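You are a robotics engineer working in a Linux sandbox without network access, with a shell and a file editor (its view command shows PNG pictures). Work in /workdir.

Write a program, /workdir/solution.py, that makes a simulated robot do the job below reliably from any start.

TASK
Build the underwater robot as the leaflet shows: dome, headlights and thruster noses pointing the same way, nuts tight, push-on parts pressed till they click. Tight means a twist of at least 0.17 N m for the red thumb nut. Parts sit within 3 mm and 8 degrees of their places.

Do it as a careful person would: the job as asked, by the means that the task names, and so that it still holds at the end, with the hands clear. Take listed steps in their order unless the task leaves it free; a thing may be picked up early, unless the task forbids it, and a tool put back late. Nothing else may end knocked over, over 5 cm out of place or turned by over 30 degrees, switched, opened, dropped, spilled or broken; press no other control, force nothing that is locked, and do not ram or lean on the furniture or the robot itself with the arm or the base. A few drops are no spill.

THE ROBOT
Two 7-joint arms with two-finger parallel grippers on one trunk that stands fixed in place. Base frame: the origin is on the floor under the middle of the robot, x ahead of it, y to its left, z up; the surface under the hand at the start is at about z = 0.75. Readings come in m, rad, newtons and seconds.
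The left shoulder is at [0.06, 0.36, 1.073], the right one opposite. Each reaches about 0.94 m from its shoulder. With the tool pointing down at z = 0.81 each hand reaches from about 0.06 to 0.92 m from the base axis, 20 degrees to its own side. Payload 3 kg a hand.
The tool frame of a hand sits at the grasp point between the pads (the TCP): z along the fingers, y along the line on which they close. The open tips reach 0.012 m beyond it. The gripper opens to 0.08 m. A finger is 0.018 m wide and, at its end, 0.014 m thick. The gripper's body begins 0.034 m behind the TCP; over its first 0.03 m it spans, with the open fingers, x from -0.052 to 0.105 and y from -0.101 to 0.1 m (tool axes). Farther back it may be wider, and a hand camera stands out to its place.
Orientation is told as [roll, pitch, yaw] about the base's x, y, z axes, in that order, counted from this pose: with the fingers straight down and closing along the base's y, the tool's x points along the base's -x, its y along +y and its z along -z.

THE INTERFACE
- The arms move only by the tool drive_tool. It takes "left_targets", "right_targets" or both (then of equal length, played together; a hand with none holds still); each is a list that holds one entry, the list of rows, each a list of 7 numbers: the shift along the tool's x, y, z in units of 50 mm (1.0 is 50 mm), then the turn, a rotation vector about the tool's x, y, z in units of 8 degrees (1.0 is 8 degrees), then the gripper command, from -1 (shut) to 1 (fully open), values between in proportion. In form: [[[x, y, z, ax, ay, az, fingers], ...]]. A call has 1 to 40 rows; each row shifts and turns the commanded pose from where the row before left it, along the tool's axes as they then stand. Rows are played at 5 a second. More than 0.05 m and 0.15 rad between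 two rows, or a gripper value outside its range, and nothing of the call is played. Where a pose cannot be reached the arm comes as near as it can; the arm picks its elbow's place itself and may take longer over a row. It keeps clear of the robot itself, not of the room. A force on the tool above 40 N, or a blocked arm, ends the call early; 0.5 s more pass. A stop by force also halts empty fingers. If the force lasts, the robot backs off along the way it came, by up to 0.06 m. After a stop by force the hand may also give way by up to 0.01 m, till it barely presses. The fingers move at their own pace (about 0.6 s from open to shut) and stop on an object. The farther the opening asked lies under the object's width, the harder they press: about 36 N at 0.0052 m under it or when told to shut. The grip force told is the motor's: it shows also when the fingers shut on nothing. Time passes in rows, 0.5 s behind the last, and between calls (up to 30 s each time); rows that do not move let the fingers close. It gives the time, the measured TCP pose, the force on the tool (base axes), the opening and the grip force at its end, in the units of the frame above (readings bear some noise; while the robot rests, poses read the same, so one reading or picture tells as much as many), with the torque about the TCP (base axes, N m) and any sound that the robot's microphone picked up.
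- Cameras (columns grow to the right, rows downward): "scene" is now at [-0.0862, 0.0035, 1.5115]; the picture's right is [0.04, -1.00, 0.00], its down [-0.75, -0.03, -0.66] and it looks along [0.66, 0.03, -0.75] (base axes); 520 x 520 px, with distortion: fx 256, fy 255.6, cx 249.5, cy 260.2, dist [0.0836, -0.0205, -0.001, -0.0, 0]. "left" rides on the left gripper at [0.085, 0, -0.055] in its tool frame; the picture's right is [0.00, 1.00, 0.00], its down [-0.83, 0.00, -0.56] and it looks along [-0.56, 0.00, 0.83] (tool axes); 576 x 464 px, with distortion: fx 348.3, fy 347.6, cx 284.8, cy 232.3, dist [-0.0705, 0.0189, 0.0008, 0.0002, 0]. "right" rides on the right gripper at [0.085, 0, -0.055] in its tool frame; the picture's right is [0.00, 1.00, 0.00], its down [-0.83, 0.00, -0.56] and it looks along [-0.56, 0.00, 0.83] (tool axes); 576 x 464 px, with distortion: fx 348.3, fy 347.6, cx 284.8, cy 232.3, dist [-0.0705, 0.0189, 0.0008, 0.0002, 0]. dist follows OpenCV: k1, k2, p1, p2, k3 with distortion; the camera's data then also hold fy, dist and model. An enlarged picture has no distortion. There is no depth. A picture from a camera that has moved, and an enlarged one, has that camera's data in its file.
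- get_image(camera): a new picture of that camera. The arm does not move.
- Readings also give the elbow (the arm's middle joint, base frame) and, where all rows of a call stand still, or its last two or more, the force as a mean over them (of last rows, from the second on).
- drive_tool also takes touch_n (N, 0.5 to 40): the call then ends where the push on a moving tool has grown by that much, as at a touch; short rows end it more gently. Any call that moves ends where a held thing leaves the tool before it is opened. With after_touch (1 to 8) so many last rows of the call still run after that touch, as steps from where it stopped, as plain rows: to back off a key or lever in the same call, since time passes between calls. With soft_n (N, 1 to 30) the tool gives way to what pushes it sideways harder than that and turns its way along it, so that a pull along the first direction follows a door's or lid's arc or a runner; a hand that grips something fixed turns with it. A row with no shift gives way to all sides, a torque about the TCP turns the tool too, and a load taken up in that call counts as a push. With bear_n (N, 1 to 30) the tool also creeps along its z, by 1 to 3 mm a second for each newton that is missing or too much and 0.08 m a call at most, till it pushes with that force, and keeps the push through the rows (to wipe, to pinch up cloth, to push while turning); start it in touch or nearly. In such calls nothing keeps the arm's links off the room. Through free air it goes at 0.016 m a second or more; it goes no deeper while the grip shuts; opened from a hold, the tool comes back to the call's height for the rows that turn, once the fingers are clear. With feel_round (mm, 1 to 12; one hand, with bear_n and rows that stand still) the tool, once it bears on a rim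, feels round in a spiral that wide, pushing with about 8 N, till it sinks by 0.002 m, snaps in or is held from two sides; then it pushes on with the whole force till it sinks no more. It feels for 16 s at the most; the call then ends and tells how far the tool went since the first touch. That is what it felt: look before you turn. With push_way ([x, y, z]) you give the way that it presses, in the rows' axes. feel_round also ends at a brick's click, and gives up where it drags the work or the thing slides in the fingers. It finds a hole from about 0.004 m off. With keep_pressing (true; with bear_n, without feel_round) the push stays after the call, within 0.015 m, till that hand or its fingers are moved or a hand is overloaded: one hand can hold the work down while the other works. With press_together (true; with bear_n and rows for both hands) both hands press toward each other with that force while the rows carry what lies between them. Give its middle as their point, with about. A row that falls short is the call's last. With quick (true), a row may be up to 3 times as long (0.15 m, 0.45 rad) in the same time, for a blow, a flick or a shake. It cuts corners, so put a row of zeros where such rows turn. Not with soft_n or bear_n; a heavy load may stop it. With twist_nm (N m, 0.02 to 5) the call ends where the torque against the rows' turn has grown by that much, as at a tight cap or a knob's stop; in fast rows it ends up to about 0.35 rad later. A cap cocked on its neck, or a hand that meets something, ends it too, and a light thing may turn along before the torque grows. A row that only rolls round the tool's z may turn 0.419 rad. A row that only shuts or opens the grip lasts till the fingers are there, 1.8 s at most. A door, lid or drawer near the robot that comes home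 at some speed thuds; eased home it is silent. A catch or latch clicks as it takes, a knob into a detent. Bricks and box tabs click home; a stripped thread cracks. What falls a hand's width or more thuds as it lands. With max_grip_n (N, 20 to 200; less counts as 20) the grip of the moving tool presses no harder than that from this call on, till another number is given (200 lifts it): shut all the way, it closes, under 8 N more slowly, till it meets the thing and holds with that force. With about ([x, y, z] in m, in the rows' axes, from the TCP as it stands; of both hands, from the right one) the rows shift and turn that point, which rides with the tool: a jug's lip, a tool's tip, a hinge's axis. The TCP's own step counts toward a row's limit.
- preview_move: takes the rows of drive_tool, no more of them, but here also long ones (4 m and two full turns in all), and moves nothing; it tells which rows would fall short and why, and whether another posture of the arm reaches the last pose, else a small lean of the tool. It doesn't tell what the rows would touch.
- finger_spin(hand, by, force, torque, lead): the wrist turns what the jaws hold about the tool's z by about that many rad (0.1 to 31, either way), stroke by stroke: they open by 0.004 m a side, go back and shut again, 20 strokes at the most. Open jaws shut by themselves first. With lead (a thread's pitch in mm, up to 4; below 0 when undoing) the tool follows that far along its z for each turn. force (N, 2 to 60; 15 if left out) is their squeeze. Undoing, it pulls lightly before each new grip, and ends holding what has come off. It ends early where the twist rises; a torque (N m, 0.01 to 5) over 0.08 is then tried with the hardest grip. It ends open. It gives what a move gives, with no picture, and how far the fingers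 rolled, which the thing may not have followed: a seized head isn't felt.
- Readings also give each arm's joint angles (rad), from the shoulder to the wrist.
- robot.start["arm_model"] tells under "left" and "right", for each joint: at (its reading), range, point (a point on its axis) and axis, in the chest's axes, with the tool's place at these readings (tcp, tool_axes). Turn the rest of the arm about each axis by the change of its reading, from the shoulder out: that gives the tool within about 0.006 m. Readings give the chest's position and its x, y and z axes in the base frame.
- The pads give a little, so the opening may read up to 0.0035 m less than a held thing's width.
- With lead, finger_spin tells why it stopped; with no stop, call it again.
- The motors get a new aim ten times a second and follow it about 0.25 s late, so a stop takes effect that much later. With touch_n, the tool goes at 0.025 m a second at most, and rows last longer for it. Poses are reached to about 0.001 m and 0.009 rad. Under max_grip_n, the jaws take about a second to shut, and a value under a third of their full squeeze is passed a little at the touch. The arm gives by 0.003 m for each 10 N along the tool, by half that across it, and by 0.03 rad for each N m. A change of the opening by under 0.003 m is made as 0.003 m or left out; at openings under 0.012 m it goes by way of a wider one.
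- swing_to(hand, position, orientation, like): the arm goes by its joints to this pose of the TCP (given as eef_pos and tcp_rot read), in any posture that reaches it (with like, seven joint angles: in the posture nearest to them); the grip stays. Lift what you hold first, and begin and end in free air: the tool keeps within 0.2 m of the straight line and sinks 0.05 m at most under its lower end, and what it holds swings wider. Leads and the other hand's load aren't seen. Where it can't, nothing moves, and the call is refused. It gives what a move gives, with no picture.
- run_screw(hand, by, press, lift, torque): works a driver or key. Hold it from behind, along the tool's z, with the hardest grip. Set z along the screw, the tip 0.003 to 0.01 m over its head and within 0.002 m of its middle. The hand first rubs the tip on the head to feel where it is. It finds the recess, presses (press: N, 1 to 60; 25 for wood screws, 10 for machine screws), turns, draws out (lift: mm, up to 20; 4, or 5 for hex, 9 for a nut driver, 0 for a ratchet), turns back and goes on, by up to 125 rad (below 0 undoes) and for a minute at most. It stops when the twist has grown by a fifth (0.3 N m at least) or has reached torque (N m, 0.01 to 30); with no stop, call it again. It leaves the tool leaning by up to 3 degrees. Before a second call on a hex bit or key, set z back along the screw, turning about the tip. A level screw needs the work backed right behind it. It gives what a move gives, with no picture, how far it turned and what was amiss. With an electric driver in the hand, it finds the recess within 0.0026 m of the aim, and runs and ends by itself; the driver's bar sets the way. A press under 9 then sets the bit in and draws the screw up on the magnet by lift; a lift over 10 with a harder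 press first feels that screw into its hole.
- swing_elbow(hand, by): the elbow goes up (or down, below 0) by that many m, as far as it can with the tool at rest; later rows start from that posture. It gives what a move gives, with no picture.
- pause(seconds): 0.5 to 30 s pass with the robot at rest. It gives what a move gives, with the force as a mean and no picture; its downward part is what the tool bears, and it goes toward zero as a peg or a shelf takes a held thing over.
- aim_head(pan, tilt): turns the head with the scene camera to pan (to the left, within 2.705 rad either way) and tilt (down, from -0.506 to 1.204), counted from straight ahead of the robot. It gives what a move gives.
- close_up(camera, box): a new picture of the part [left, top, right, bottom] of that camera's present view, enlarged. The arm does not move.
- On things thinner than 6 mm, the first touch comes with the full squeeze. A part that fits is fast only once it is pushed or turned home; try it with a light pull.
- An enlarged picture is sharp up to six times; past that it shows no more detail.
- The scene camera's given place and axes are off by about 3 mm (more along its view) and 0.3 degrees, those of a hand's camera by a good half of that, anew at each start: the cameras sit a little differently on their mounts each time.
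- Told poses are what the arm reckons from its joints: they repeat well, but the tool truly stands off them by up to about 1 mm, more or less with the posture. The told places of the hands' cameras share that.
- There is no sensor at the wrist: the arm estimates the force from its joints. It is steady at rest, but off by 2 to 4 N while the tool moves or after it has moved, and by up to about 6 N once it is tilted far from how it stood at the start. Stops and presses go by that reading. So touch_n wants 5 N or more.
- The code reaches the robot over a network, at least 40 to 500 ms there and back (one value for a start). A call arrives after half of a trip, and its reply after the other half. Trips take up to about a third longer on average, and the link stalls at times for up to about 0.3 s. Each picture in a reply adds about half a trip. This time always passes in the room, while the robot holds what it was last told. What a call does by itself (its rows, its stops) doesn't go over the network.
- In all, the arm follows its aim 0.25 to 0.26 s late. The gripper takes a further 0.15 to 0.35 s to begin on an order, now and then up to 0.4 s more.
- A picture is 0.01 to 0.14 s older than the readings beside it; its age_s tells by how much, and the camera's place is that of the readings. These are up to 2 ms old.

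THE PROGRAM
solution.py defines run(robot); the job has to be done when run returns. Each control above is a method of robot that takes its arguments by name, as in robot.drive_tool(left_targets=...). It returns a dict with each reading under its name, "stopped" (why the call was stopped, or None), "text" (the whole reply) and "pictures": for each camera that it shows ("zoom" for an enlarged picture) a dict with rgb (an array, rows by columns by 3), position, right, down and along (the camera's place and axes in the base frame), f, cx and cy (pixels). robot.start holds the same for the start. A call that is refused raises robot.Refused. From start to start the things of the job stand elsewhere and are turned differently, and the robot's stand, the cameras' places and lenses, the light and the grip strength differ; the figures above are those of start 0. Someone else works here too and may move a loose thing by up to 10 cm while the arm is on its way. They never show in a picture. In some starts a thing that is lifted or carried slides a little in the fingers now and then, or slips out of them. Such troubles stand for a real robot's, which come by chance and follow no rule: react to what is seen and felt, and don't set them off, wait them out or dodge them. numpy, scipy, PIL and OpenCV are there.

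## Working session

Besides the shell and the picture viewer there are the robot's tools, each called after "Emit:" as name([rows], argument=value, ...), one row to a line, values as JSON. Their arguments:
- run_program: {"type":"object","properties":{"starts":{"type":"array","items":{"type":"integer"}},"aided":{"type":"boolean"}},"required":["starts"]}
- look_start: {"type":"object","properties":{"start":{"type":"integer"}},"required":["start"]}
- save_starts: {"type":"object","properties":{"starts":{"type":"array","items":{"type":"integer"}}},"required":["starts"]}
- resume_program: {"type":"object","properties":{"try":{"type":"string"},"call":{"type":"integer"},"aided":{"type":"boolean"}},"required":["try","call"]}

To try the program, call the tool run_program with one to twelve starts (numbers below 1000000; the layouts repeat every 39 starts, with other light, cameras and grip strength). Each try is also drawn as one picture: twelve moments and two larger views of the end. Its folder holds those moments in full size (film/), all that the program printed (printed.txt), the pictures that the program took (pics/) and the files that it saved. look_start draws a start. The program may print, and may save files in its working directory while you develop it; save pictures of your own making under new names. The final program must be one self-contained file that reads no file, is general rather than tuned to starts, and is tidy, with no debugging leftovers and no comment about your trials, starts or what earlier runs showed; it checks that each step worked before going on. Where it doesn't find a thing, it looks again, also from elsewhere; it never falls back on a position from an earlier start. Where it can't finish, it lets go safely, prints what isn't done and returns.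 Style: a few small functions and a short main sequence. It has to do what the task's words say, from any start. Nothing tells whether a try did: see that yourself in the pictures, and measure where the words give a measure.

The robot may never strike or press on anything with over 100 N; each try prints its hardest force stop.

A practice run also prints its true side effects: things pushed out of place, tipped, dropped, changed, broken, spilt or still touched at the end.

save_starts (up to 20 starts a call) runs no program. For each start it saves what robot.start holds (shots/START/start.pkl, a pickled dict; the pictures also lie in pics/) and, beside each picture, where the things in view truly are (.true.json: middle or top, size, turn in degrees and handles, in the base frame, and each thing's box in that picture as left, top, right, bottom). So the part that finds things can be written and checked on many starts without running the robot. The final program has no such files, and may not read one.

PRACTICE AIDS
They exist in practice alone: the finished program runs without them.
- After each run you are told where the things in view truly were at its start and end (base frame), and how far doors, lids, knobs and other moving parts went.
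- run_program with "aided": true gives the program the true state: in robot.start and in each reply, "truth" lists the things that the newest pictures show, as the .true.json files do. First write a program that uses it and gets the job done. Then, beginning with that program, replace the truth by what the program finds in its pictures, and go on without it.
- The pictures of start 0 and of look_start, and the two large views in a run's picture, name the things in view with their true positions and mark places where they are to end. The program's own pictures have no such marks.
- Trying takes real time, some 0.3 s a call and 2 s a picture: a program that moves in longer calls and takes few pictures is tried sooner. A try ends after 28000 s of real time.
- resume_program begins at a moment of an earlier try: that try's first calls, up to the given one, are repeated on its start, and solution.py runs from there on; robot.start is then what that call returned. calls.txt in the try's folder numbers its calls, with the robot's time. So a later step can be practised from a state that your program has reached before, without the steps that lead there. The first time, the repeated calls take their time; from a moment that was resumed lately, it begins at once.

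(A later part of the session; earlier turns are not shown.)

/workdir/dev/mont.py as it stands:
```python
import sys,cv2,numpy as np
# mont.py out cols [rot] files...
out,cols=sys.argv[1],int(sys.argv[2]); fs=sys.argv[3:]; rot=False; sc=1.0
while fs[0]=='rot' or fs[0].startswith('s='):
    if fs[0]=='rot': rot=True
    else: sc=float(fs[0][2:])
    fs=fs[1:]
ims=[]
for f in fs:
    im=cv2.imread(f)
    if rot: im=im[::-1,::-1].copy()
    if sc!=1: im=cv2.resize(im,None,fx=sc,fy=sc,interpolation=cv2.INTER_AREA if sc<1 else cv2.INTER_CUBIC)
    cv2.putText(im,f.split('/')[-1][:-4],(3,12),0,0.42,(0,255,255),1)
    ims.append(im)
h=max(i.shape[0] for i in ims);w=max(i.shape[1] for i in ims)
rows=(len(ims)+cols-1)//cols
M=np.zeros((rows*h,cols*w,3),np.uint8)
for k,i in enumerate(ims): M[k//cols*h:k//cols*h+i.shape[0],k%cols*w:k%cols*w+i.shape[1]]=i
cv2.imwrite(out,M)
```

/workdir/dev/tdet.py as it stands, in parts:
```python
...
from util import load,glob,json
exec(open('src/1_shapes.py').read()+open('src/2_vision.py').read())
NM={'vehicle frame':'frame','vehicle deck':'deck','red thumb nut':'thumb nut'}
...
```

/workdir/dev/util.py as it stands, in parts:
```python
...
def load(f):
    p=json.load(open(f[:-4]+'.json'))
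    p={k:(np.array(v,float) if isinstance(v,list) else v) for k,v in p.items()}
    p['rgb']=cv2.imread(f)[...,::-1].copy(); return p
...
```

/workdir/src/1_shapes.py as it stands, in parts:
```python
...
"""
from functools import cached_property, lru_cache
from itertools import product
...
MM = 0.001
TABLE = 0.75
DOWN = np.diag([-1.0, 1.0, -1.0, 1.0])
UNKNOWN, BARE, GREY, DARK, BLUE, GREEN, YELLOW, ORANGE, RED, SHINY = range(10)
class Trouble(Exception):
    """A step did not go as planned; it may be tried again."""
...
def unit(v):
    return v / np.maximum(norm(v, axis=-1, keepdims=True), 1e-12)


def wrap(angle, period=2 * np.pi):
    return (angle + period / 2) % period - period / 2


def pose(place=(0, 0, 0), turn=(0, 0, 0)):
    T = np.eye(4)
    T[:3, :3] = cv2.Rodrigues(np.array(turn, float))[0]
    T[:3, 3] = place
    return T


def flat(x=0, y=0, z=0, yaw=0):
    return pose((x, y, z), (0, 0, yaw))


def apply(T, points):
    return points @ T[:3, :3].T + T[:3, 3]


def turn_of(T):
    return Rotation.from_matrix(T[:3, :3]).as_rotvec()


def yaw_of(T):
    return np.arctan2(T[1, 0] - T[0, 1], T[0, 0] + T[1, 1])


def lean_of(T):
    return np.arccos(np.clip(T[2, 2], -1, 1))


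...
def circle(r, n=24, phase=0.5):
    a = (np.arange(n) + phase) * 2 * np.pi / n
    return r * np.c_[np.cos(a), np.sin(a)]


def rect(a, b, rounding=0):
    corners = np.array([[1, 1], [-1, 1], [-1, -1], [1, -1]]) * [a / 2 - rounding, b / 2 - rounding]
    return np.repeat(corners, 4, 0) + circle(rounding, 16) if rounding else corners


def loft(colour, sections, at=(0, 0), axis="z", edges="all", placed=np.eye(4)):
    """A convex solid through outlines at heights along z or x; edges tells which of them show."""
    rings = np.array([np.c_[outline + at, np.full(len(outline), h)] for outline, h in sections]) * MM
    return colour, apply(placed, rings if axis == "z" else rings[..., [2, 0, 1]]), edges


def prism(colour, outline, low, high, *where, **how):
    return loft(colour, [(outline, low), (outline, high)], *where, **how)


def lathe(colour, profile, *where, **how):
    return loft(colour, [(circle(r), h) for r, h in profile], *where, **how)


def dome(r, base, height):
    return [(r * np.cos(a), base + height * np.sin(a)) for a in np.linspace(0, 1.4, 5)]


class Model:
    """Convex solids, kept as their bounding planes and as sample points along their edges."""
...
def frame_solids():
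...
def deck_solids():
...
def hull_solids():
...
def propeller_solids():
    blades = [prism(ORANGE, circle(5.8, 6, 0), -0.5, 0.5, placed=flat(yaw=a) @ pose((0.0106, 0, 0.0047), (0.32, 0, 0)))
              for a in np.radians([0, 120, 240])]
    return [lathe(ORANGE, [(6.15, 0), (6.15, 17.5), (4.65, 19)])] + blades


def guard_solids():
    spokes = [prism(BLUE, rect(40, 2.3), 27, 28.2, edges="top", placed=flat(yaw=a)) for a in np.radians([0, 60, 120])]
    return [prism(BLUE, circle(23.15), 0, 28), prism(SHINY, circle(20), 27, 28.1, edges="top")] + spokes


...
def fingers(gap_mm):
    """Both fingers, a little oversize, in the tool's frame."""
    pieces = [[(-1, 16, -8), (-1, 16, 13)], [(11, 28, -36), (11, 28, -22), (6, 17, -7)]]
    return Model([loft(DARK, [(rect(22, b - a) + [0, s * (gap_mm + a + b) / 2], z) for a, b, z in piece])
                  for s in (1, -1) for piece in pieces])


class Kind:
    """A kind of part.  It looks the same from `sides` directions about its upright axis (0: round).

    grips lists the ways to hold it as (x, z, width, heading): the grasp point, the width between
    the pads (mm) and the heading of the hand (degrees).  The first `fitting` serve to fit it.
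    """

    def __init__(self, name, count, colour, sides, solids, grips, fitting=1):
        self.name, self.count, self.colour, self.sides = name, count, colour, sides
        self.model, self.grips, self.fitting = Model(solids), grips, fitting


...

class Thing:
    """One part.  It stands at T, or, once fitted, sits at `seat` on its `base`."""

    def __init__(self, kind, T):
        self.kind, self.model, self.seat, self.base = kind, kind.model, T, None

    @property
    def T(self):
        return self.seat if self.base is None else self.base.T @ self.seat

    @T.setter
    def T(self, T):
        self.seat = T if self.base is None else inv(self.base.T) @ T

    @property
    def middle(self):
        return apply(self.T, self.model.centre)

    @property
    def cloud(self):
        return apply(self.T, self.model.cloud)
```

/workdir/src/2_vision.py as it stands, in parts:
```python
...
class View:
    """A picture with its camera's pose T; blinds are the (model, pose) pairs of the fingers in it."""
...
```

View /workdir/start0/pics/000_scene.png

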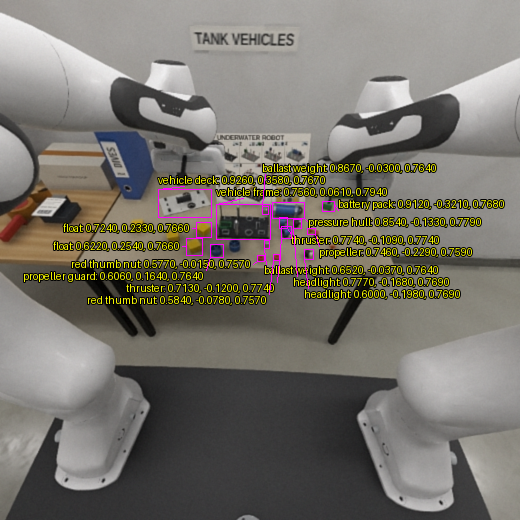

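```bash
cd /workdir; ls pics runs/006_start0/pics runs/007_start0 runs/008_start2/pics | head -150; cat shots/0/pics/000_scene.true.json | head -c 5000; cat solution.py | tail -20
```

```text
pics:
a.png
b.png
c.png

runs/006_start0/pics:
000_left.json
000_left.png
000_right.json
000_right.png
000_scene.json
000_scene.png
005_zoom.json
005_zoom.png
008_zoom.json
008_zoom.png
012_zoom.json
012_zoom.png
016_zoom.json
016_zoom.png
020_zoom.json
020_zoom.png
023_zoom.json
023_zoom.png
027_zoom.json
027_zoom.png
030_zoom.json
030_zoom.png
034_zoom.json
034_zoom.png
037_zoom.json
037_zoom.png
041_zoom.json
041_zoom.png
044_zoom.json
044_zoom.png
048_zoom.json
048_zoom.png
052_zoom.json
052_zoom.png
055_zoom.json
055_zoom.png
059_zoom.json
059_zoom.png
062_zoom.json
062_zoom.png
066_zoom.json
066_zoom.png
069_zoom.json
069_zoom.png
074_zoom.json
074_zoom.png
078_zoom.json
078_zoom.png
081_zoom.json
081_zoom.png
085_zoom.json
085_zoom.png
088_zoom.json
088_zoom.png
092_zoom.json
092_zoom.png
095_zoom.json
095_zoom.png
099_zoom.json
099_zoom.png
102_zoom.json
102_zoom.png
106_zoom.json
106_zoom.png
110_zoom.json
110_zoom.png
113_zoom.json
113_zoom.png
117_zoom.json
117_zoom.png
120_zoom.json
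120_zoom.png
124_zoom.json
124_zoom.png
127_zoom.json
127_zoom.png
131_zoom.json
131_zoom.png
134_zoom.json
134_zoom.png
138_zoom.json
138_zoom.png
141_zoom.json
141_zoom.png
145_zoom.json
145_zoom.png
148_zoom.json
148_zoom.png
151_zoom.json
151_zoom.png
155_zoom.json
155_zoom.png
158_zoom.json
158_zoom.png
162_zoom.json
162_zoom.png
165_zoom.json
165_zoom.png
168_zoom.json
168_zoom.png

runs/007_start0:
calls.txt
film
film.png
pics
printed.txt
solution.py

runs/008_start2/pics:
000_left.json
000_left.png
000_right.json
000_right.png
000_scene.json
000_scene.png
004_right.json
004_right.png
008_right.json
008_right.png
013_left.json
013_left.png
017_left.json
017_left.png
{"time_s": 0.0, "things": [{"name": "vehicle frame", "centre": [0.756, 0.061, 0.794], "size": [0.22, 0.132, 0.089], "yaw": -90.0, "tilt": 0, "foot_top_z": [0.75, 0.839], "box": [216, 204, 270, 239]}, {"name": "pressure hull", "centre": [0.854, -0.133, 0.779], "size": [0.133, 0.052, 0.057], "yaw": -95.0, "tilt": 0, "foot_top_z": [0.75, 0.807], "box": [272, 202, 304, 218]}, {"name": "vehicle deck", "centre": [0.926, 0.358, 0.767], "size": [0.22, 0.136, 0.034], "yaw": -64.0, "tilt": 0, "foot_top_z": [0.75, 0.784], "box": [158, 189, 211, 217]}, {"name": "ballast weight", "centre": [0.867, -0.03, 0.764], "size": [0.024, 0.024, 0.028], "yaw": -120.0, "tilt": 0, "foot_top_z": [0.75, 0.778], "box": [262, 206, 268, 214]}, {"name": "ballast weight", "centre": [0.652, -0.037, 0.764], "size": [0.024, 0.024, 0.028], "yaw": -98.0, "tilt": 0, "foot_top_z": [0.75, 0.778], "box": [264, 240, 269, 248]}, {"name": "battery pack", "centre": [0.912, -0.321, 0.768], "size": [0.042, 0.028, 0.036], "yaw": -117.0, "tilt": 0, "foot_top_z": [0.75, 0.785], "box": [322, 201, 334, 211]}, {"name": "thruster", "centre": [0.774, -0.109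, 0.774], "size": [0.033, 0.036, 0.049], "yaw": -98.0, "tilt": 0, "foot_top_z": [0.75, 0.799], "box": [279, 217, 287, 228]}, {"name": "headlight", "centre": [0.777, -0.168, 0.769], "size": [0.027, 0.025, 0.038], "yaw": -67.0, "tilt": 0, "foot_top_z": [0.75, 0.787], "box": [293, 219, 301, 228]}, {"name": "red thumb nut", "centre": [0.577, -0.015, 0.757], "size": [0.024, 0.024, 0.015], "yaw": -107.0, "tilt": 0, "foot_top_z": [0.75, 0.765], "box": [257, 255, 264, 261]}, {"name": "propeller", "centre": [0.746, -0.229, 0.759], "size": [0.027, 0.031, 0.019], "yaw": -83.0, "tilt": 0, "foot_top_z": [0.75, 0.769], "box": [307, 228, 315, 234]}, {"name": "propeller guard", "centre": [0.606, 0.164, 0.764], "size": [0.046, 0.046, 0.028], "yaw": -84.0, "tilt": 0, "foot_top_z": [0.75, 0.778], "box": [210, 244, 223, 257]}, {"name": "float", "centre": [0.622, 0.254, 0.766], "size": [0.046, 0.046, 0.032], "yaw": -58.0, "tilt": 0, "foot_top_z": [0.75, 0.782], "box": [186, 238, 202, 255]}, {"name": "float", "centre": [0.724, 0.233, 0.766], "size": [0.046, 0.046, 0.032], "yaw": -126.0, "tilt": 0, "foot_top_z": [0.75, 0.782], "box": [196, 222, 211, 237]}, {"name": "thruster", "centre": [0.713, -0.12, 0.774], "size": [0.033, 0.036, 0.049], "yaw": -62.0, "tilt": 0, "foot_top_z": [0.75, 0.799], "box": [281, 226, 291, 238]}, {"name": "headlight", "centre": [0.6, -0.198, 0.769], "size": [0.027, 0.025, 0.038], "yaw": -123.0, "tilt": 0, "foot_top_z": [0.75, 0.787], "box": [304, 249, 313, 259]}, {"name": "red thumb nut", "centre": [0.584, -0.078, 0.757], "size": [0.024, 0.024, 0.015], "yaw": -73.0, "tilt": 0, "foot_top_z": [0.75, 0.765], "box": [273, 254, 280, 260]}]}def proj(p,P):
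    d=np.array(P)-p['position']; x=d@p['right']/(d@p['along']); y=d@p['down']/(d@p['along'])
    k=p.get('dist',np.zeros(5)); r2=x*x+y*y; s=1+k[0]*r2+k[1]*r2*r2
    return p['cx']+p['f']*x*s,p['cy']+p.get('fy',p['f'])*y*s
def shot(A,target,dist,lean,yaw,size,g=None):
    p,r=view_pose(target,dist,lean,yaw)
    A.go(p,r,g=g); A.upd(A.robot.pause(seconds=0.7))
    w=min(574,max(96,348*size/dist)); h=w*464/576
    r=A.robot.close_up(camera=A.side,box=[int(285-w/2),int(232-h/2),int(285+w/2),int(232+h/2)])
    return r
def run(robot):
    L,R=Arm(robot,'left'),Arm(robot,'right')
    def look(A,p,rpy):
        A.go(p,rpy); A.upd(robot.pause(seconds=0.8)); robot.get_image(camera=A.side)
    L.go([0.5,0.42,1.12],[0,0,0])
    look(R,[0.66,-0.17,1.13],[0,0.2,0])
    look(R,[0.72,-0.28,1.1],[0,0.2,1.57])
    R.go([0.5,-0.42,1.12],[0,0,0])
    look(L,[0.66,0.25,1.13],[0,0.2,0])
    look(L,[0.72,0.36,1.1],[0,0.2,-1.57])
```

```bash
cd /workdir; python3 dev/mont.py pics/a.png 2 runs/008_start2/pics/004_right.png runs/008_start2/pics/008_right.png runs/008_start2/pics/013_left.png runs/008_start2/pics/017_left.png; ls runs/003_start0/pics runs/004_start0/pics runs/005_start0/pics | grep png | tr '\n' ' '; cat runs/007_start0/calls.txt | head -30; cat runs/007_start0/printed.txt | head -40
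```

```text
000_left.png 000_right.png 000_scene.png 004_scene.png 005_zoom.png 007_right.png 008_zoom.png 009_zoom.png 010_zoom.png 011_zoom.png 000_left.png 000_right.png 000_scene.png 003_right.png 006_right.png 000_left.png 000_right.png 000_scene.png 005_zoom.png 006_zoom.png 007_zoom.png 008_zoom.png 009_zoom.png 010_zoom.png 011_zoom.png 012_zoom.png 014_right.png 015_zoom.png 016_zoom.png 017_zoom.png 1 1.2 s drive_tool
2 2.0 s drive_tool
3 5.6 s drive_tool
4 6.8 s pause
5 6.9 s close_up
6 10.2 s drive_tool
7 11.0 s drive_tool
8 12.2 s pause
9 12.3 s close_up
10 18.0 s drive_tool
11 18.8 s drive_tool
12 20.0 s pause
13 20.1 s close_up
14 21.1 s drive_tool
15 22.4 s pause
16 22.5 s close_up
17 25.8 s drive_tool
18 26.5 s drive_tool
19 27.8 s pause
20 27.9 s close_up
21 29.6 s drive_tool
22 31.4 s drive_tool
23 32.6 s pause
24 32.7 s close_up
25 37.3 s drive_tool
26 40.6 s drive_tool
27 40.7 s get_image
28 44.8 s drive_tool
29 45.9 s drive_tool
30 46.7 s drive_tool
left -> [0.6  0.2  0.95] at [0.6003 0.2002 0.9501] [0.0, 0.002, 0.0] None []
left -> [0.6  0.2  0.95] at [0.6002 0.2003 0.95  ] [0.0, 0.0, 0.0] None []
right -> [ 0.5998 -0.0633  1.0483] at [ 0.5998 -0.0631  1.048 ] [0.006, -0.906, 1.569] None []
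left -> [0.6  0.2  0.95] at [0.5998 0.1992 0.9498] [0.0, -0.002, 1.571] None []
right -> [ 0.5998 -0.0633  1.0483] at [ 0.5995 -0.0633  1.0484] [0.005, -0.906, 1.568] None []
left -> [0.6  0.2  0.95] at [0.5998 0.2003 0.9503] [-0.002, -0.003, -1.574] None []
right -> [ 0.5998 -0.0633  1.0483] at [ 0.5998 -0.0636  1.0482] [-0.01, -0.906, 1.569] None []
right -> [ 0.5998 -0.0035  1.0241] at [ 0.5994 -0.0036  1.0235] [0.005, -0.904, 1.567] None []
left -> [0.6  0.2  0.95] at [0.5997 0.1996 0.9499] [-0.003, -0.007, 0.009] None []
right -> [ 0.5998 -0.0035  1.0241] at [ 0.5999 -0.004   1.0238] [0.005, -0.906, 1.567] None []
left -> [0.6  0.2  1.15] at [0.5999 0.1999 1.1503] [0.004, 0.002, -0.004] None []
right -> [ 0.5998 -0.1021  1.0692] at [ 0.5999 -0.1021  1.0695] [-0.01, -1.501, 1.583] None []
right -> [ 0.55 -0.35  1.1 ] at [ 0.5503 -0.3491  1.1008] [-0.007, -0.002, 0.003] None []
left -> [0.709 0.087 0.9  ] at [0.7086 0.0861 0.9002] [0.002, 0.002, 1.571] None []
left -> [0.709 0.087 0.815] at [0.7104 0.0867 0.8145] [0.002, 0.002, 1.571] None []
clock: 44.8
left_eef_pos: [0.7104, 0.0867, 0.8145]
left_tcp_rot: [0.002, 0.002, 1.571]
left_contact_force: [0.2, 0.6, -0.6]
left_torque: [-0.12, 0.03, 0.15]
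left_finger_gap: 0.04
left_gripper_force: 0.0
left_joint angles: [0.421, 0.81, -0.028, 1.536, 0.033, 0.798, 1.948]
left_elbow: [0.3222, 0.2451, 1.231]
right_eef_pos: [0.55, -0.349, 1.101]
right_tcp_rot: [-0.007, -0.004, 0.002]
right_contact_force: [-0.4, 0.7, 1.2]
right_torque: [-0.36, -0.14, -0.01]
right_finger_gap: 0.0801
right_gripper_force: 0.1
right_joint angles: [-0.227, -0.201, 0.237, 2.211, 0.045, 1.122, -0.016]
right_elbow: [0.0791, -0.345, 1.3989]
left joints allow a turn about the tool's z of: [6.109, -0.524]
chest position: [0.0001, -0.0001, 1.0731]
chest axes: [[1.0, 0.0, 0.0], [0.0, 1.0, 0.0], [0.0, 0.0, 1.0]]
head pan, tilt: [0.045, 0.855]
left -> [0.7104 0.0867 0.8145] at [0.7099 0.0867 0.8144] [0.002, 0.003, 1.569] None []
left -> [0.7099 0.0867 0.8144] at [0.7095 0.0874 0.8147] [0.002, 0.002, 1.569] None []
clock: 46.7
left_eef_pos: [0.7095, 0.0874, 0.8147]
```

View /workdir/pics/a.png

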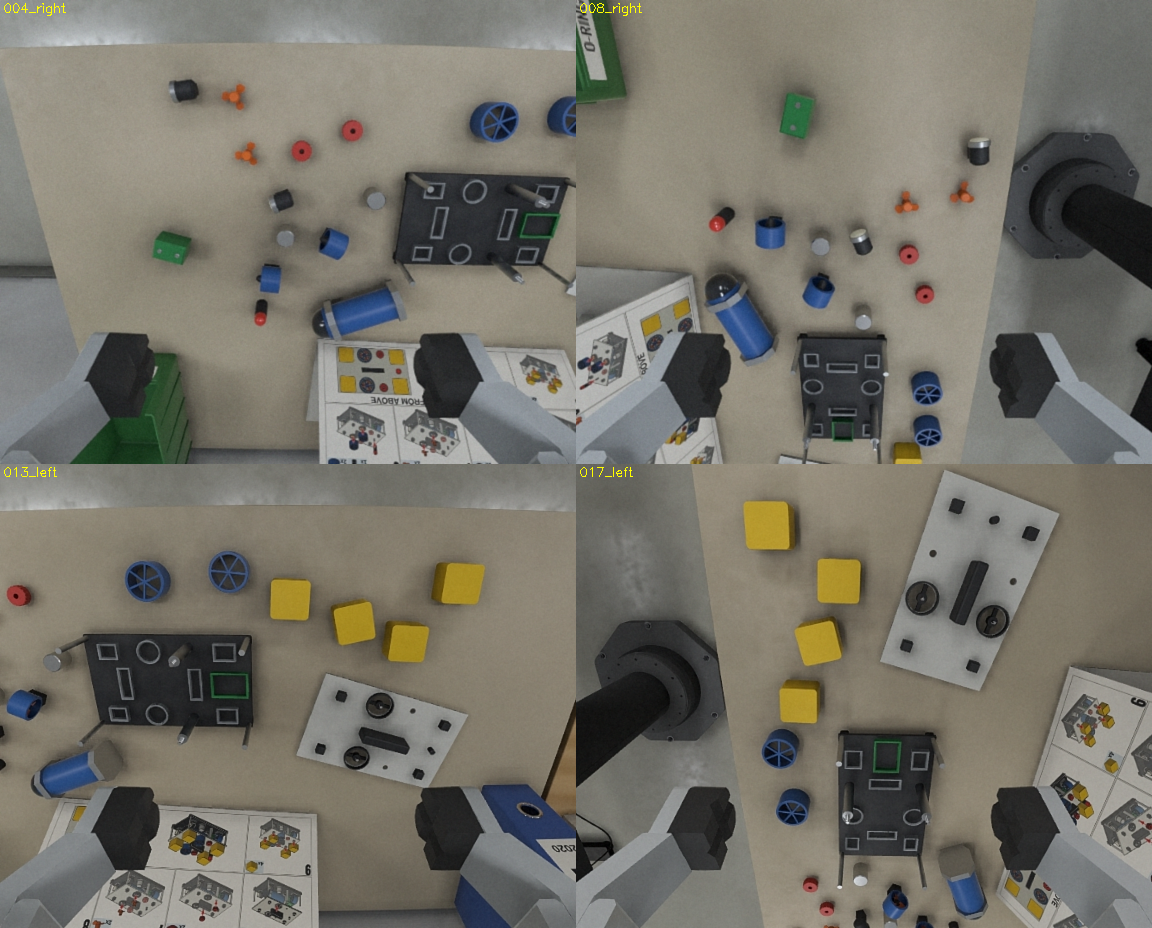

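```bash
cd /workdir; python3 - <<'E'
import pickle,numpy as np
s=pickle.load(open('shots/3/start.pkl','rb'))
print([k for k in s]); print(s['arm_model']['right']); print({k:(v if k!='rgb' else 0) for k,v in s['pictures']['right'].items()})
E
python3 dev/mont.py pics/a.png 4 rot s=0.55 $(ls runs/006_start0/pics/*zoom.png | sed -n '1,20p')
```

```text
['stopped', 'text', 'clock', 'left_eef_pos', 'left_tcp_rot', 'left_contact_force', 'left_torque', 'left_finger_gap', 'left_gripper_force', 'left_joint angles', 'left_elbow', 'right_eef_pos', 'right_tcp_rot', 'right_contact_force', 'right_torque', 'right_finger_gap', 'right_gripper_force', 'right_joint angles', 'right_elbow', 'chest position', 'chest axes', 'head pan, tilt', 'pictures', 'arm_model']
{'at': [0.10297, -0.07208, 0.08796, 2.34677, 0.0082, 0.86533, 0.18518], 'range': [[-2.86234, 2.86234], [-1.72788, 1.72788], [-2.86234, 2.86234], [0.10472, 3.03687], [-2.86234, 2.86234], [-0.57596, 3.12414], [-3.64774, 2.07694]], 'point': [[0.06, -0.36, 0.0], [0.06, -0.36, 0.0], [0.0374, -0.3623, 0.3152], [0.1182, -0.3467, 0.3211], [0.4582, -0.2823, 0.1353], [0.4582, -0.2823, 0.1353], [0.5448, -0.266, 0.0284]], 'axis': [[0.0, 0.0, 1.0], [-0.1028, 0.9947, 0.0], [-0.0716, -0.0074, 0.9974], [-0.1895, 0.9819, -0.0063], [0.749, 0.1404, -0.6475], [-0.1843, 0.9829, -0.0001], [0.0012, 0.0001, -1.0]], 'slides': [False, False, False, False, False, False, False], 'tcp': [0.5449, -0.266, -0.0716], 'tool_axes': [[-1.0, -0.0001, -0.0012], [-0.0001, 1.0, 0.0001], [0.0012, 0.0001, -1.0]]}
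{'position': array([ 0.4598, -0.2674,  1.0566]), 'right': array([-1.1e-03,  1.0e+00,  3.0e-04]), 'down': array([8.253e-01, 7.000e-04, 5.646e-01]), 'along': array([ 0.5646,  0.001 , -0.8254]), 'f': 348.3, 'cx': 284.8, 'cy': 232.3, 'fy': 347.6, 'dist': array([-0.0705,  0.0189,  0.0008,  0.0002,  0.    ]), 'model': 'radial', 'age_s': 0.034, 'rgb': 0}
```

View /workdir/pics/a.png

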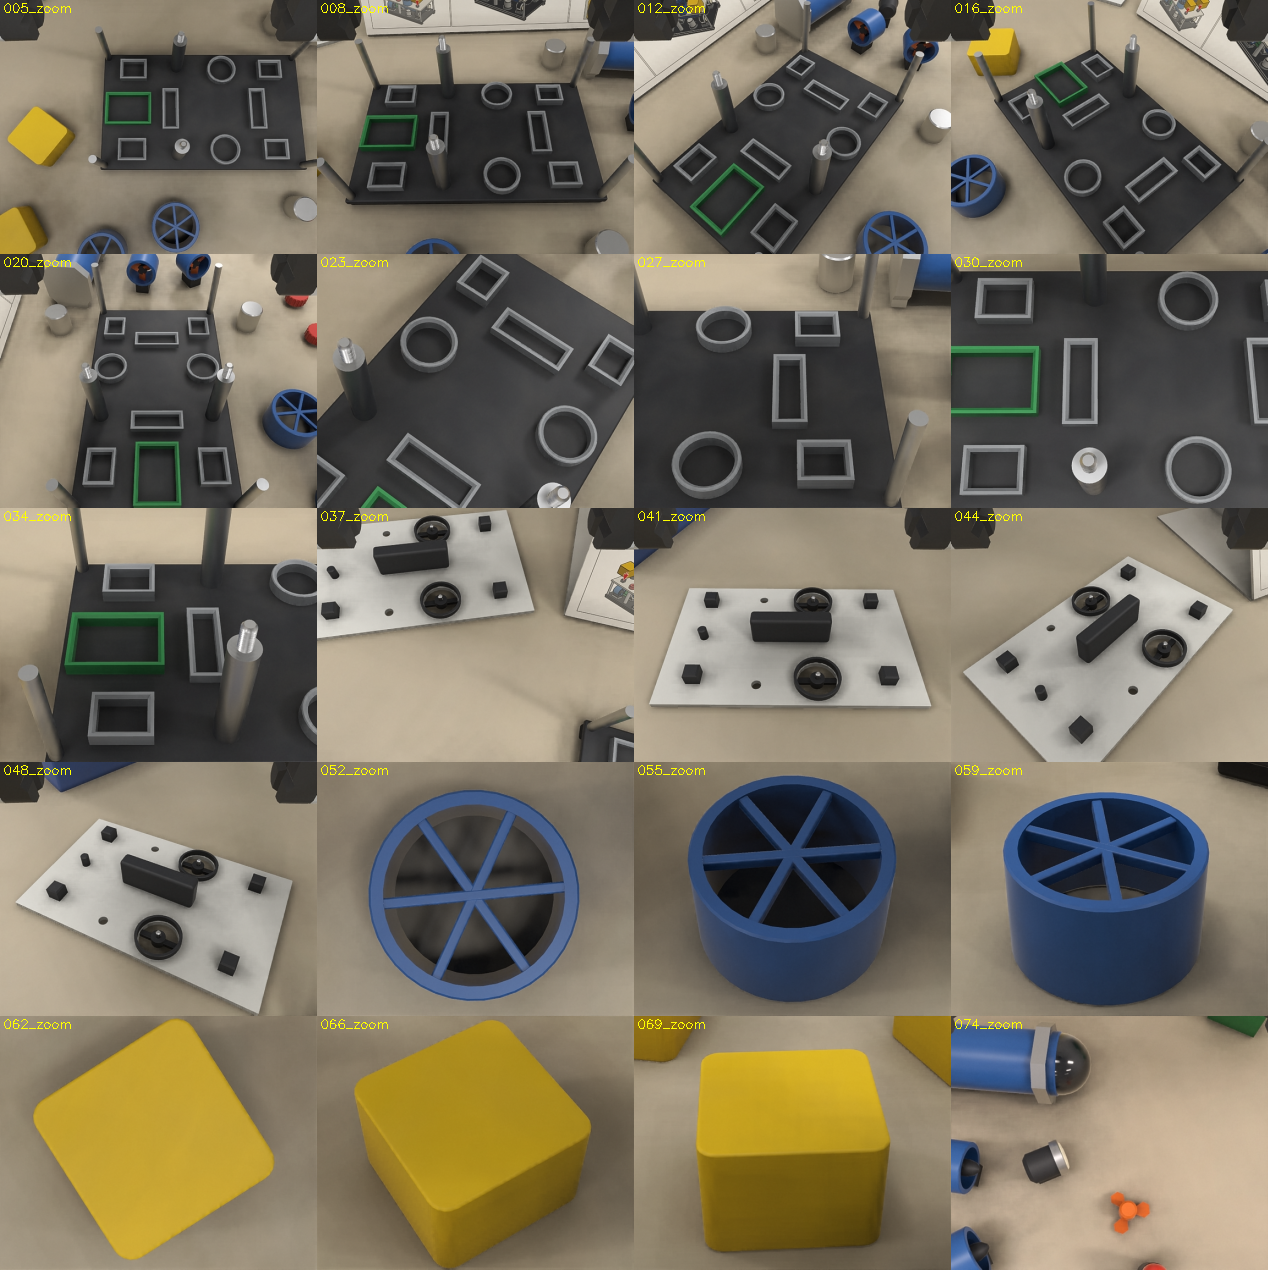

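```bash
cd /workdir; python3 dev/mont.py pics/a.png 6 rot s=0.4 $(ls runs/006_start0/pics/*zoom.png | sed -n '21,47p')
```

```text
(no output)
```

View /workdir/pics/a.png

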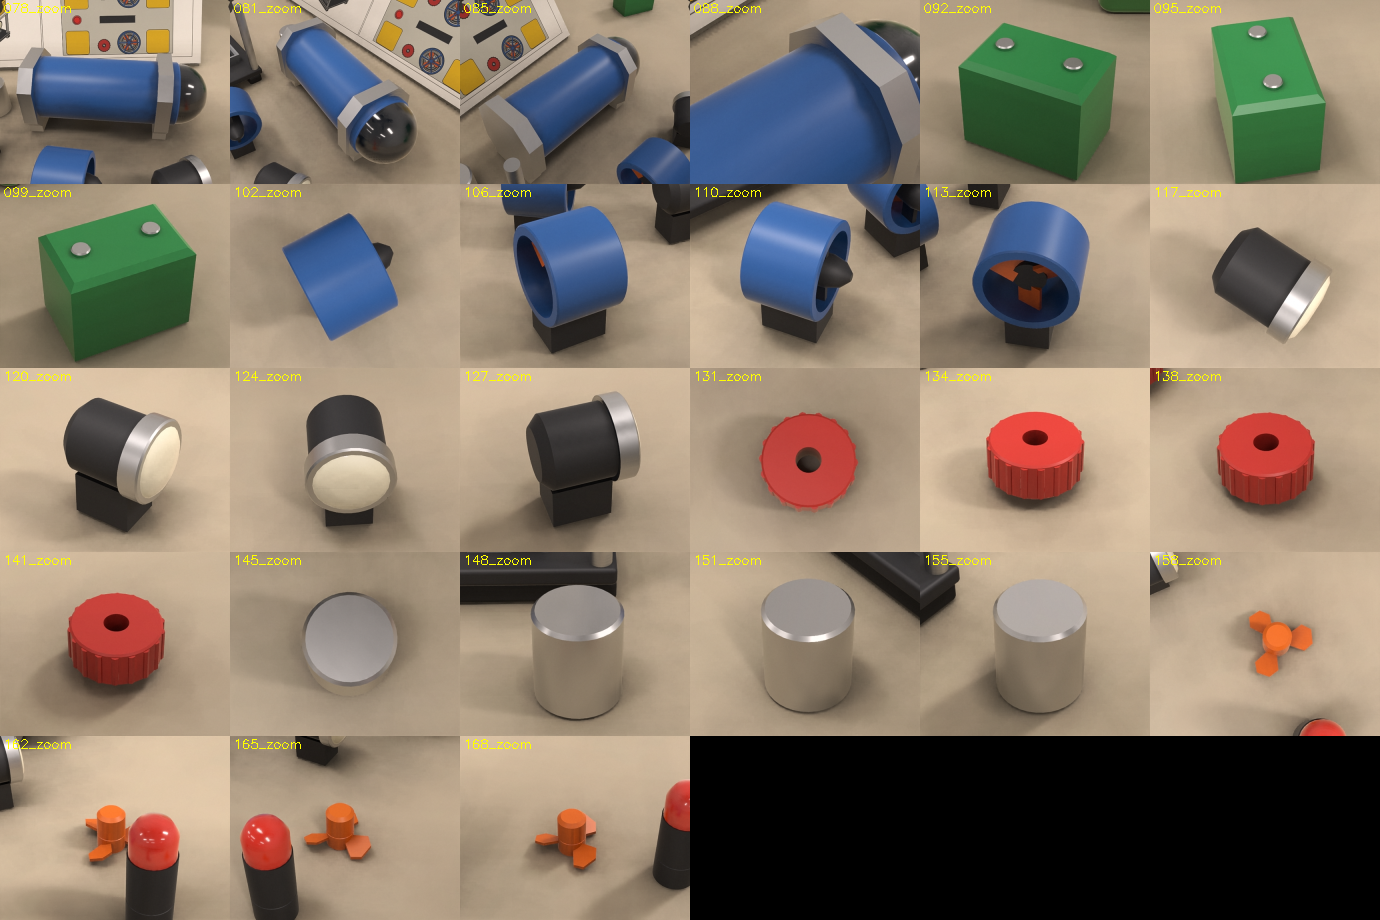

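```bash
cd /workdir; python3 - <<'E'
import re
s=open('src/1_shapes.py').read()
a=s.index('class Kind:'); b=s.index('class Thing:')
new='''Grasp = namedtuple("Grasp", "T width tilt rank")


class Kind:
    """A kind of part.  It looks the same from `sides` directions about its upright axis (0: round).

    grips lists the ways to hold it, best first, as (point between the pads, width, heading of the
    hand or None for any) in mm and degrees.  The hand may also lean round the part by `rolls`.
    """

    def __init__(self, name, count, colour, sides, solids, grips, rolls=(0,)):
        self.name, self.count, self.colour, self.sides, self.model = name, count, colour, sides, Model(solids)
        self.grasps = []
        for rank, (point, width, heading) in enumerate(grips):
            headings = range(0, 360, 15) if heading is None else (heading, heading + 180)
            for roll, yaw, tilt in np.radians(list(product(rolls, headings, range(-42, 43, 7)))):
                T = pose(np.array(point) * MM, (roll, 0, 0)) @ flat(yaw=yaw) @ pose(turn=(0, tilt, 0)) @ flat(z=7 * MM)
                self.grasps.append(Grasp(T @ DOWN, width * MM, lean_of(T), rank))


FRAME = Kind("frame", 1, DARK, 1, frame_solids(), [((-28, y, 56), 13, None) for y in (-50, 50)])
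DECK = Kind("deck", 1, GREY, 1, deck_solids(), [((0, 0, 18), 14, 0), ((0, 0, 21), 70, 90)])
HULL = Kind("pressure hull", 1, BLUE, 1, hull_solids(), [((x, 0, 30.3), 47, 0) for x in (-12, 0, 20, -28)],
            rolls=(0, -15, 15, -25, 25, -34, 34))
GUARD = Kind("propeller guard", 2, BLUE, 6, guard_solids(), [((0, 0, 22), 46, None)])
FLOAT = Kind("float", 4, YELLOW, 4, [prism(YELLOW, rect(46, 46, 5), 0, 32)], [((0, 0, 23), 46, 0), ((0, 0, 23), 46, 90)])
THRUSTER = Kind("thruster", 2, BLUE, 1,
                [prism(BLUE, circle(18), -13, 13, (0, 31), "x"), prism(DARK, rect(22, 16), 0, 14),
                 prism(SHINY, circle(14.5), -13.1, 13.1, (0, 31), "x"),
                 lathe(DARK, [(5.9, 13), (4.7, 16), (1.5, 20)], (0, 31), "x")],
                [((0, 0, 44), 26, 90), ((0, 0, 28), 36, 0)])
BATTERY = Kind("battery pack", 1, GREEN, 2,
               [loft(GREEN, [(rect(42, 28), 0), (rect(42, 28), 31.8), (rect(38, 24), 33.8)])]
               + [prism(SHINY, circle(2.6), 33.8, 35.2, (x, 0)) for x in (-12, 12)],
               [((0, 0, 25), 28, 0), ((0, 0, 25), 42, 90)])
BEACON = Kind("beacon", 1, RED, 0, [prism(DARK, circle(9), 0, 35), lathe(RED, [(8.75, 35)] + dome(8.75, 39.6, 10.9))],
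              [((0, 0, 23), 18, None)])
NUT = Kind("thumb nut", 2, RED, 0,
           [prism(RED, circle(12.1), 4.6, 14.9), prism(RED, circle(7), 0, 4.6, edges="none"),
            prism(SHINY, circle(3.3), 14, 15, edges="top")], [((0, 0, 10.5), 24, None)])
PROPELLER = Kind("propeller", 2, ORANGE, 3, propeller_solids(), [((0, 0, 14), 12, None)])
HEADLIGHT = Kind("headlight", 2, DARK, 1,
                 [lathe(DARK, [(8, -12), (11, -9), (11, 9)], (0, 25), "x"), prism(DARK, rect(18, 14), 0, 15.5),
                  prism(GREY, circle(12.55), 9, 14.8, (0, 25), "x"), prism(SHINY, circle(10.5), 14.8, 15.1, (0, 25), "x")],
                 [((-1.5, 0, 24), 22, 0), ((1.5, 0, 25), 27, 90)])
WEIGHT = Kind("ballast weight", 2, GREY, 0,
              [lathe(SHINY, [(12, 0), (12, 27), (11, 28)]), prism(GREY, circle(11), 27, 28.1, edges="none")],
              [((0, 0, 19), 24, None)])
KINDS = [FRAME, DECK, HULL, GUARD, FLOAT, THRUSTER, BATTERY, BEACON, NUT, PROPELLER, HEADLIGHT, WEIGHT]


'''
s=s[:a]+new+s[b:]
s=s.replace("from functools import","from collections import namedtuple\nfrom functools import")
s=s.replace('''"""One part.  It stands at T, or, once fitted, sits at `seat` on its `base`."""''','''"""One part.  It stands at T; when fitted or held, it rides at `seat` on its `base`."""''')
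s=s.replace('''    @property
    def middle(self):''','''    def attach(self, base):
        T, self.base = self.T, base
        self.T = T

    @property
    def middle(self):''')
open('src/1_shapes.py','w').write(s)
E
cat > src/3_arm.py <<'E'
# ---------------------------------------------------------------- the arms

OPEN, CAMERA = 0.08, np.array([0.085, 0, -0.055])


def raised(T, by):
    return flat(z=by) @ T


def backed(T, by):
    """The tool's pose T, drawn back along the fingers."""
    return T @ flat(z=-by)


def looking_down(x, y, height, heading):
    """The tool's pose that has its camera look straight down on (x, y)."""
    return flat(x, y, TABLE + height, heading) @ pose(turn=(0, 0.595, 0)) @ DOWN @ pose(-CAMERA)


class Arm:
    """One arm with its gripper and camera.  T is the tool's pose as last read."""

    def __init__(self, robot, side):
        self.robot, self.side, self.sign = robot, side, 1 if side == "left" else -1
        self.shoulder = np.add(robot.start["chest position"], robot.start["arm_model"][side]["point"][0])
        self.home = flat(0.43, 0.45 * self.sign, 1.08) @ DOWN
        self.mount, self.opening = np.eye(4), OPEN
        self.read(robot.start)

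    def read(self, reply):
        turn = Rotation.from_euler("xyz", reply[self.side + "_tcp_rot"]).as_rotvec()
        self.T = pose(reply[self.side + "_eef_pos"], turn) @ DOWN
        self.gap, self.force = reply[self.side + "_finger_gap"], np.array(reply[self.side + "_contact_force"])
        self.stopped, self.text = reply["stopped"], reply["text"]

    def call(self, control, **arguments):
        try:
            reply = getattr(self.robot, control)(**arguments)
        except self.robot.Refused as refusal:
            raise Trouble(f"{control} was refused: {refusal}")
        self.read(reply)
        return reply

    def wrist(self, T):
        """Where the forearm ends when the tool is at T."""
        flange = backed(T, 0.207)[:3, 3]
        inward = self.shoulder - flange
        return flange + 0.088 * unit(inward - (inward @ T[:3, 2]) * T[:3, 2])

    def heading(self, T):
        """The hand's heading at T, counted without passing the wrist's stop, and its offset from mid-range."""
        x, y, _ = T[:3, 3] - self.shoulder
        middle = np.arctan2(y, x) - self.sign * np.pi / 4
        offset = wrap(yaw_of(T @ DOWN) - middle)
        return middle + offset, offset

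    def reaches(self, T, slack=4 * MM):
        return norm(self.wrist(T) - self.shoulder) < 0.7194 - slack and abs(self.heading(T)[1]) < 2.7

    def line(self, A, B, pace=1.0):
        """Poses from A to B, one for each row."""
        ends = []
        for T in (A, B):
            heading = self.heading(T)[0]
            ends.append(np.r_[T[:3, 3], turn_of(T @ DOWN @ flat(yaw=-heading)), heading])
        way = ends[1] - ends[0]
        rows = max(norm(way[:3]) / 0.045, (norm(way[3:6]) + abs(way[6])) / 0.135, 1e-6) / pace
        return [pose(p[:3], p[3:6]) @ flat(yaw=p[6]) @ DOWN for p in np.linspace(*ends, int(np.ceil(rows)) + 1)[1:]]

    def drive(self, poses, **options):
        """Plays one row for each pose; tells whether the last was reached without a stop."""
        steps = [inv(A) @ B for A, B in zip([self.T] + poses, poses)]
        rows = [np.r_[S[:3, 3] / 0.05, turn_of(S) / np.radians(8), 2 * self.opening / OPEN - 1].tolist() for S in steps]
        for i in range(0, len(rows), 40):
            self.call("drive_tool", **{self.side + "_targets": [rows[i:i + 40]]}, **options)
            if self.stopped:
                return False
        return True

    def move(self, *goals, pace=1.0, **options):
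        return self.drive([T for A, B in zip((self.T,) + goals, goals) for T in self.line(A, B, pace)], **options)

    def grip(self, opening):
        self.opening = min(opening, OPEN)
        self.drive([self.T])

    def settle(self):
        self.call("pause", seconds=0.6)

    def look(self):
        self.settle()
        picture = self.call("get_image", camera=self.side)["pictures"][self.side]
        return View(picture, self.mount, [(fingers(round(self.gap / MM)), self.T)])


E
cat > src/4_plan.py <<'E'
# ---------------------------------------------------------------- planning

HOVER = 0.05
Move = namedtuple("Move", "cost arm grasp target")


def hand_boxes(opening):
    """The hand as boxes in the tool's frame: lowest and highest corners."""
    w = opening / MM / 2
    boxes = [(-21, 21, -102, 102, -34), (-33, 33, -102, 102, -50), (-52, 0, -17, 17, -44), (70, 105, -14, 14, -47),
             (0, 105, -16, 16, -60), (-55, 55, -55, 55, -105)]
    for inner, outer, front in [(w, w + 15, 12), (w, w + 21, -7), (w, w + 27, -14)]:
        boxes += [(-10, 10, inner, outer, front), (-10, 10, -outer, -inner, front)]
    x0, x1, y0, y1, front = np.array(boxes).T * MM
    return np.c_[x0, y0, front * 0 - 0.25], np.c_[x1, y1, front]


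def hand_corners(T, opening):
    low, high = hand_boxes(opening)
    return apply(T, np.vstack([np.c_[x[:, 0], y[:, 1], high[:, 2]] for x in (low, high) for y in (low, high)]))


def clearance(T, opening, points):
    """The least distance of the points from the hand at T, or on its way there along the fingers."""
    low, high = hand_boxes(opening)
    points = apply(inv(T), points)
    points = points[(abs(points[:, :2]) < 0.125).all(1) & (points[:, 2] < 0.03)][:, None]
    return norm(np.maximum(0, np.maximum(low - points, points - high)), axis=-1).min(initial=0.02)


def cloud_of(things):
    return np.vstack([thing.cloud for thing in things] + [np.zeros((1, 3))])


def hand_cost(arm, T, opening, points, need):
    """How awkward it is for the hand to be at T among the points; infinite with under `need` to spare."""
    if not (arm.reaches(T) and arm.reaches(raised(T, HOVER))):
        return np.inf
    corners, wrist = hand_corners(T, opening), arm.wrist(T)
    behind = corners[:, 0] - max(0.885, T[0, 3] + 0.045) - 0.3 * (corners[:, 2] - TABLE)
    under = points[norm(points[:, :2] - wrist[:2], axis=1) < 0.15, 2].max(initial=TABLE)
    if corners[:, 2].min() < TABLE + 2 * MM or behind.max() > 0 or wrist[2] - under < 0.07:
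        return np.inf
    room = clearance(T, opening, points)
    return np.inf if room < need else max(0, 12 * MM / room - 1) + 0.1 * arm.heading(T)[1] ** 2


def ways_to_take(arms, thing, others, most_tilt=np.pi):
    """The grasps with which the thing can be picked up, as moves without a target, best first."""
    points, ways = cloud_of(others), []
    points = points[norm(points - thing.middle, axis=1) < 0.4]
    for arm, grasp in product(arms, thing.kind.grasps):
        if grasp.tilt <= most_tilt:
            cost = hand_cost(arm, thing.T @ grasp.T, grasp.width + 8 * MM, points, 2 * MM)
            ways.append(Move(cost + 5 * grasp.tilt + 0.3 * grasp.rank, arm, grasp, None))
    return sorted((way for way in ways if way.cost < np.inf), key=lambda way: way.cost)


def best_move(ways, targets, others):
    """Of these ways to take a thing, the best that can also put it at one of the targets, or None."""
    points, best, known = cloud_of(others), Move(np.inf, None, None, None), {}
    points = points[norm(points - targets[0][:3, 3], axis=1) < 0.4]
    for way, target in product(ways, targets):
        if way.cost >= best.cost:
            break
        T = target @ way.grasp.T
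        key = way.arm, way.grasp.width, (T * 2000).round().astype(int).tobytes()
        if key not in known:
            known[key] = hand_cost(way.arm, T, way.grasp.width + 4 * MM, points, 0.8 * MM)
        if way.cost + known[key] < best.cost:
            best = way._replace(cost=way.cost + known[key], target=target)
    return best if best.arm else None


def turned(T, sides):
    """The poses that look like T to a part with so many sides."""
    return [T @ flat(yaw=2 * np.pi * k / (sides or 24)) for k in range(sides or 24)]


def gap_to_frame(points, site):
    """How far the points lie from the outline of the frame at this site, seen from above."""
    return norm(np.maximum(0, abs(apply(inv(site), points)[..., :2]) - [0.11, 0.068]), axis=-1)


E
```

```text
(no output)
```

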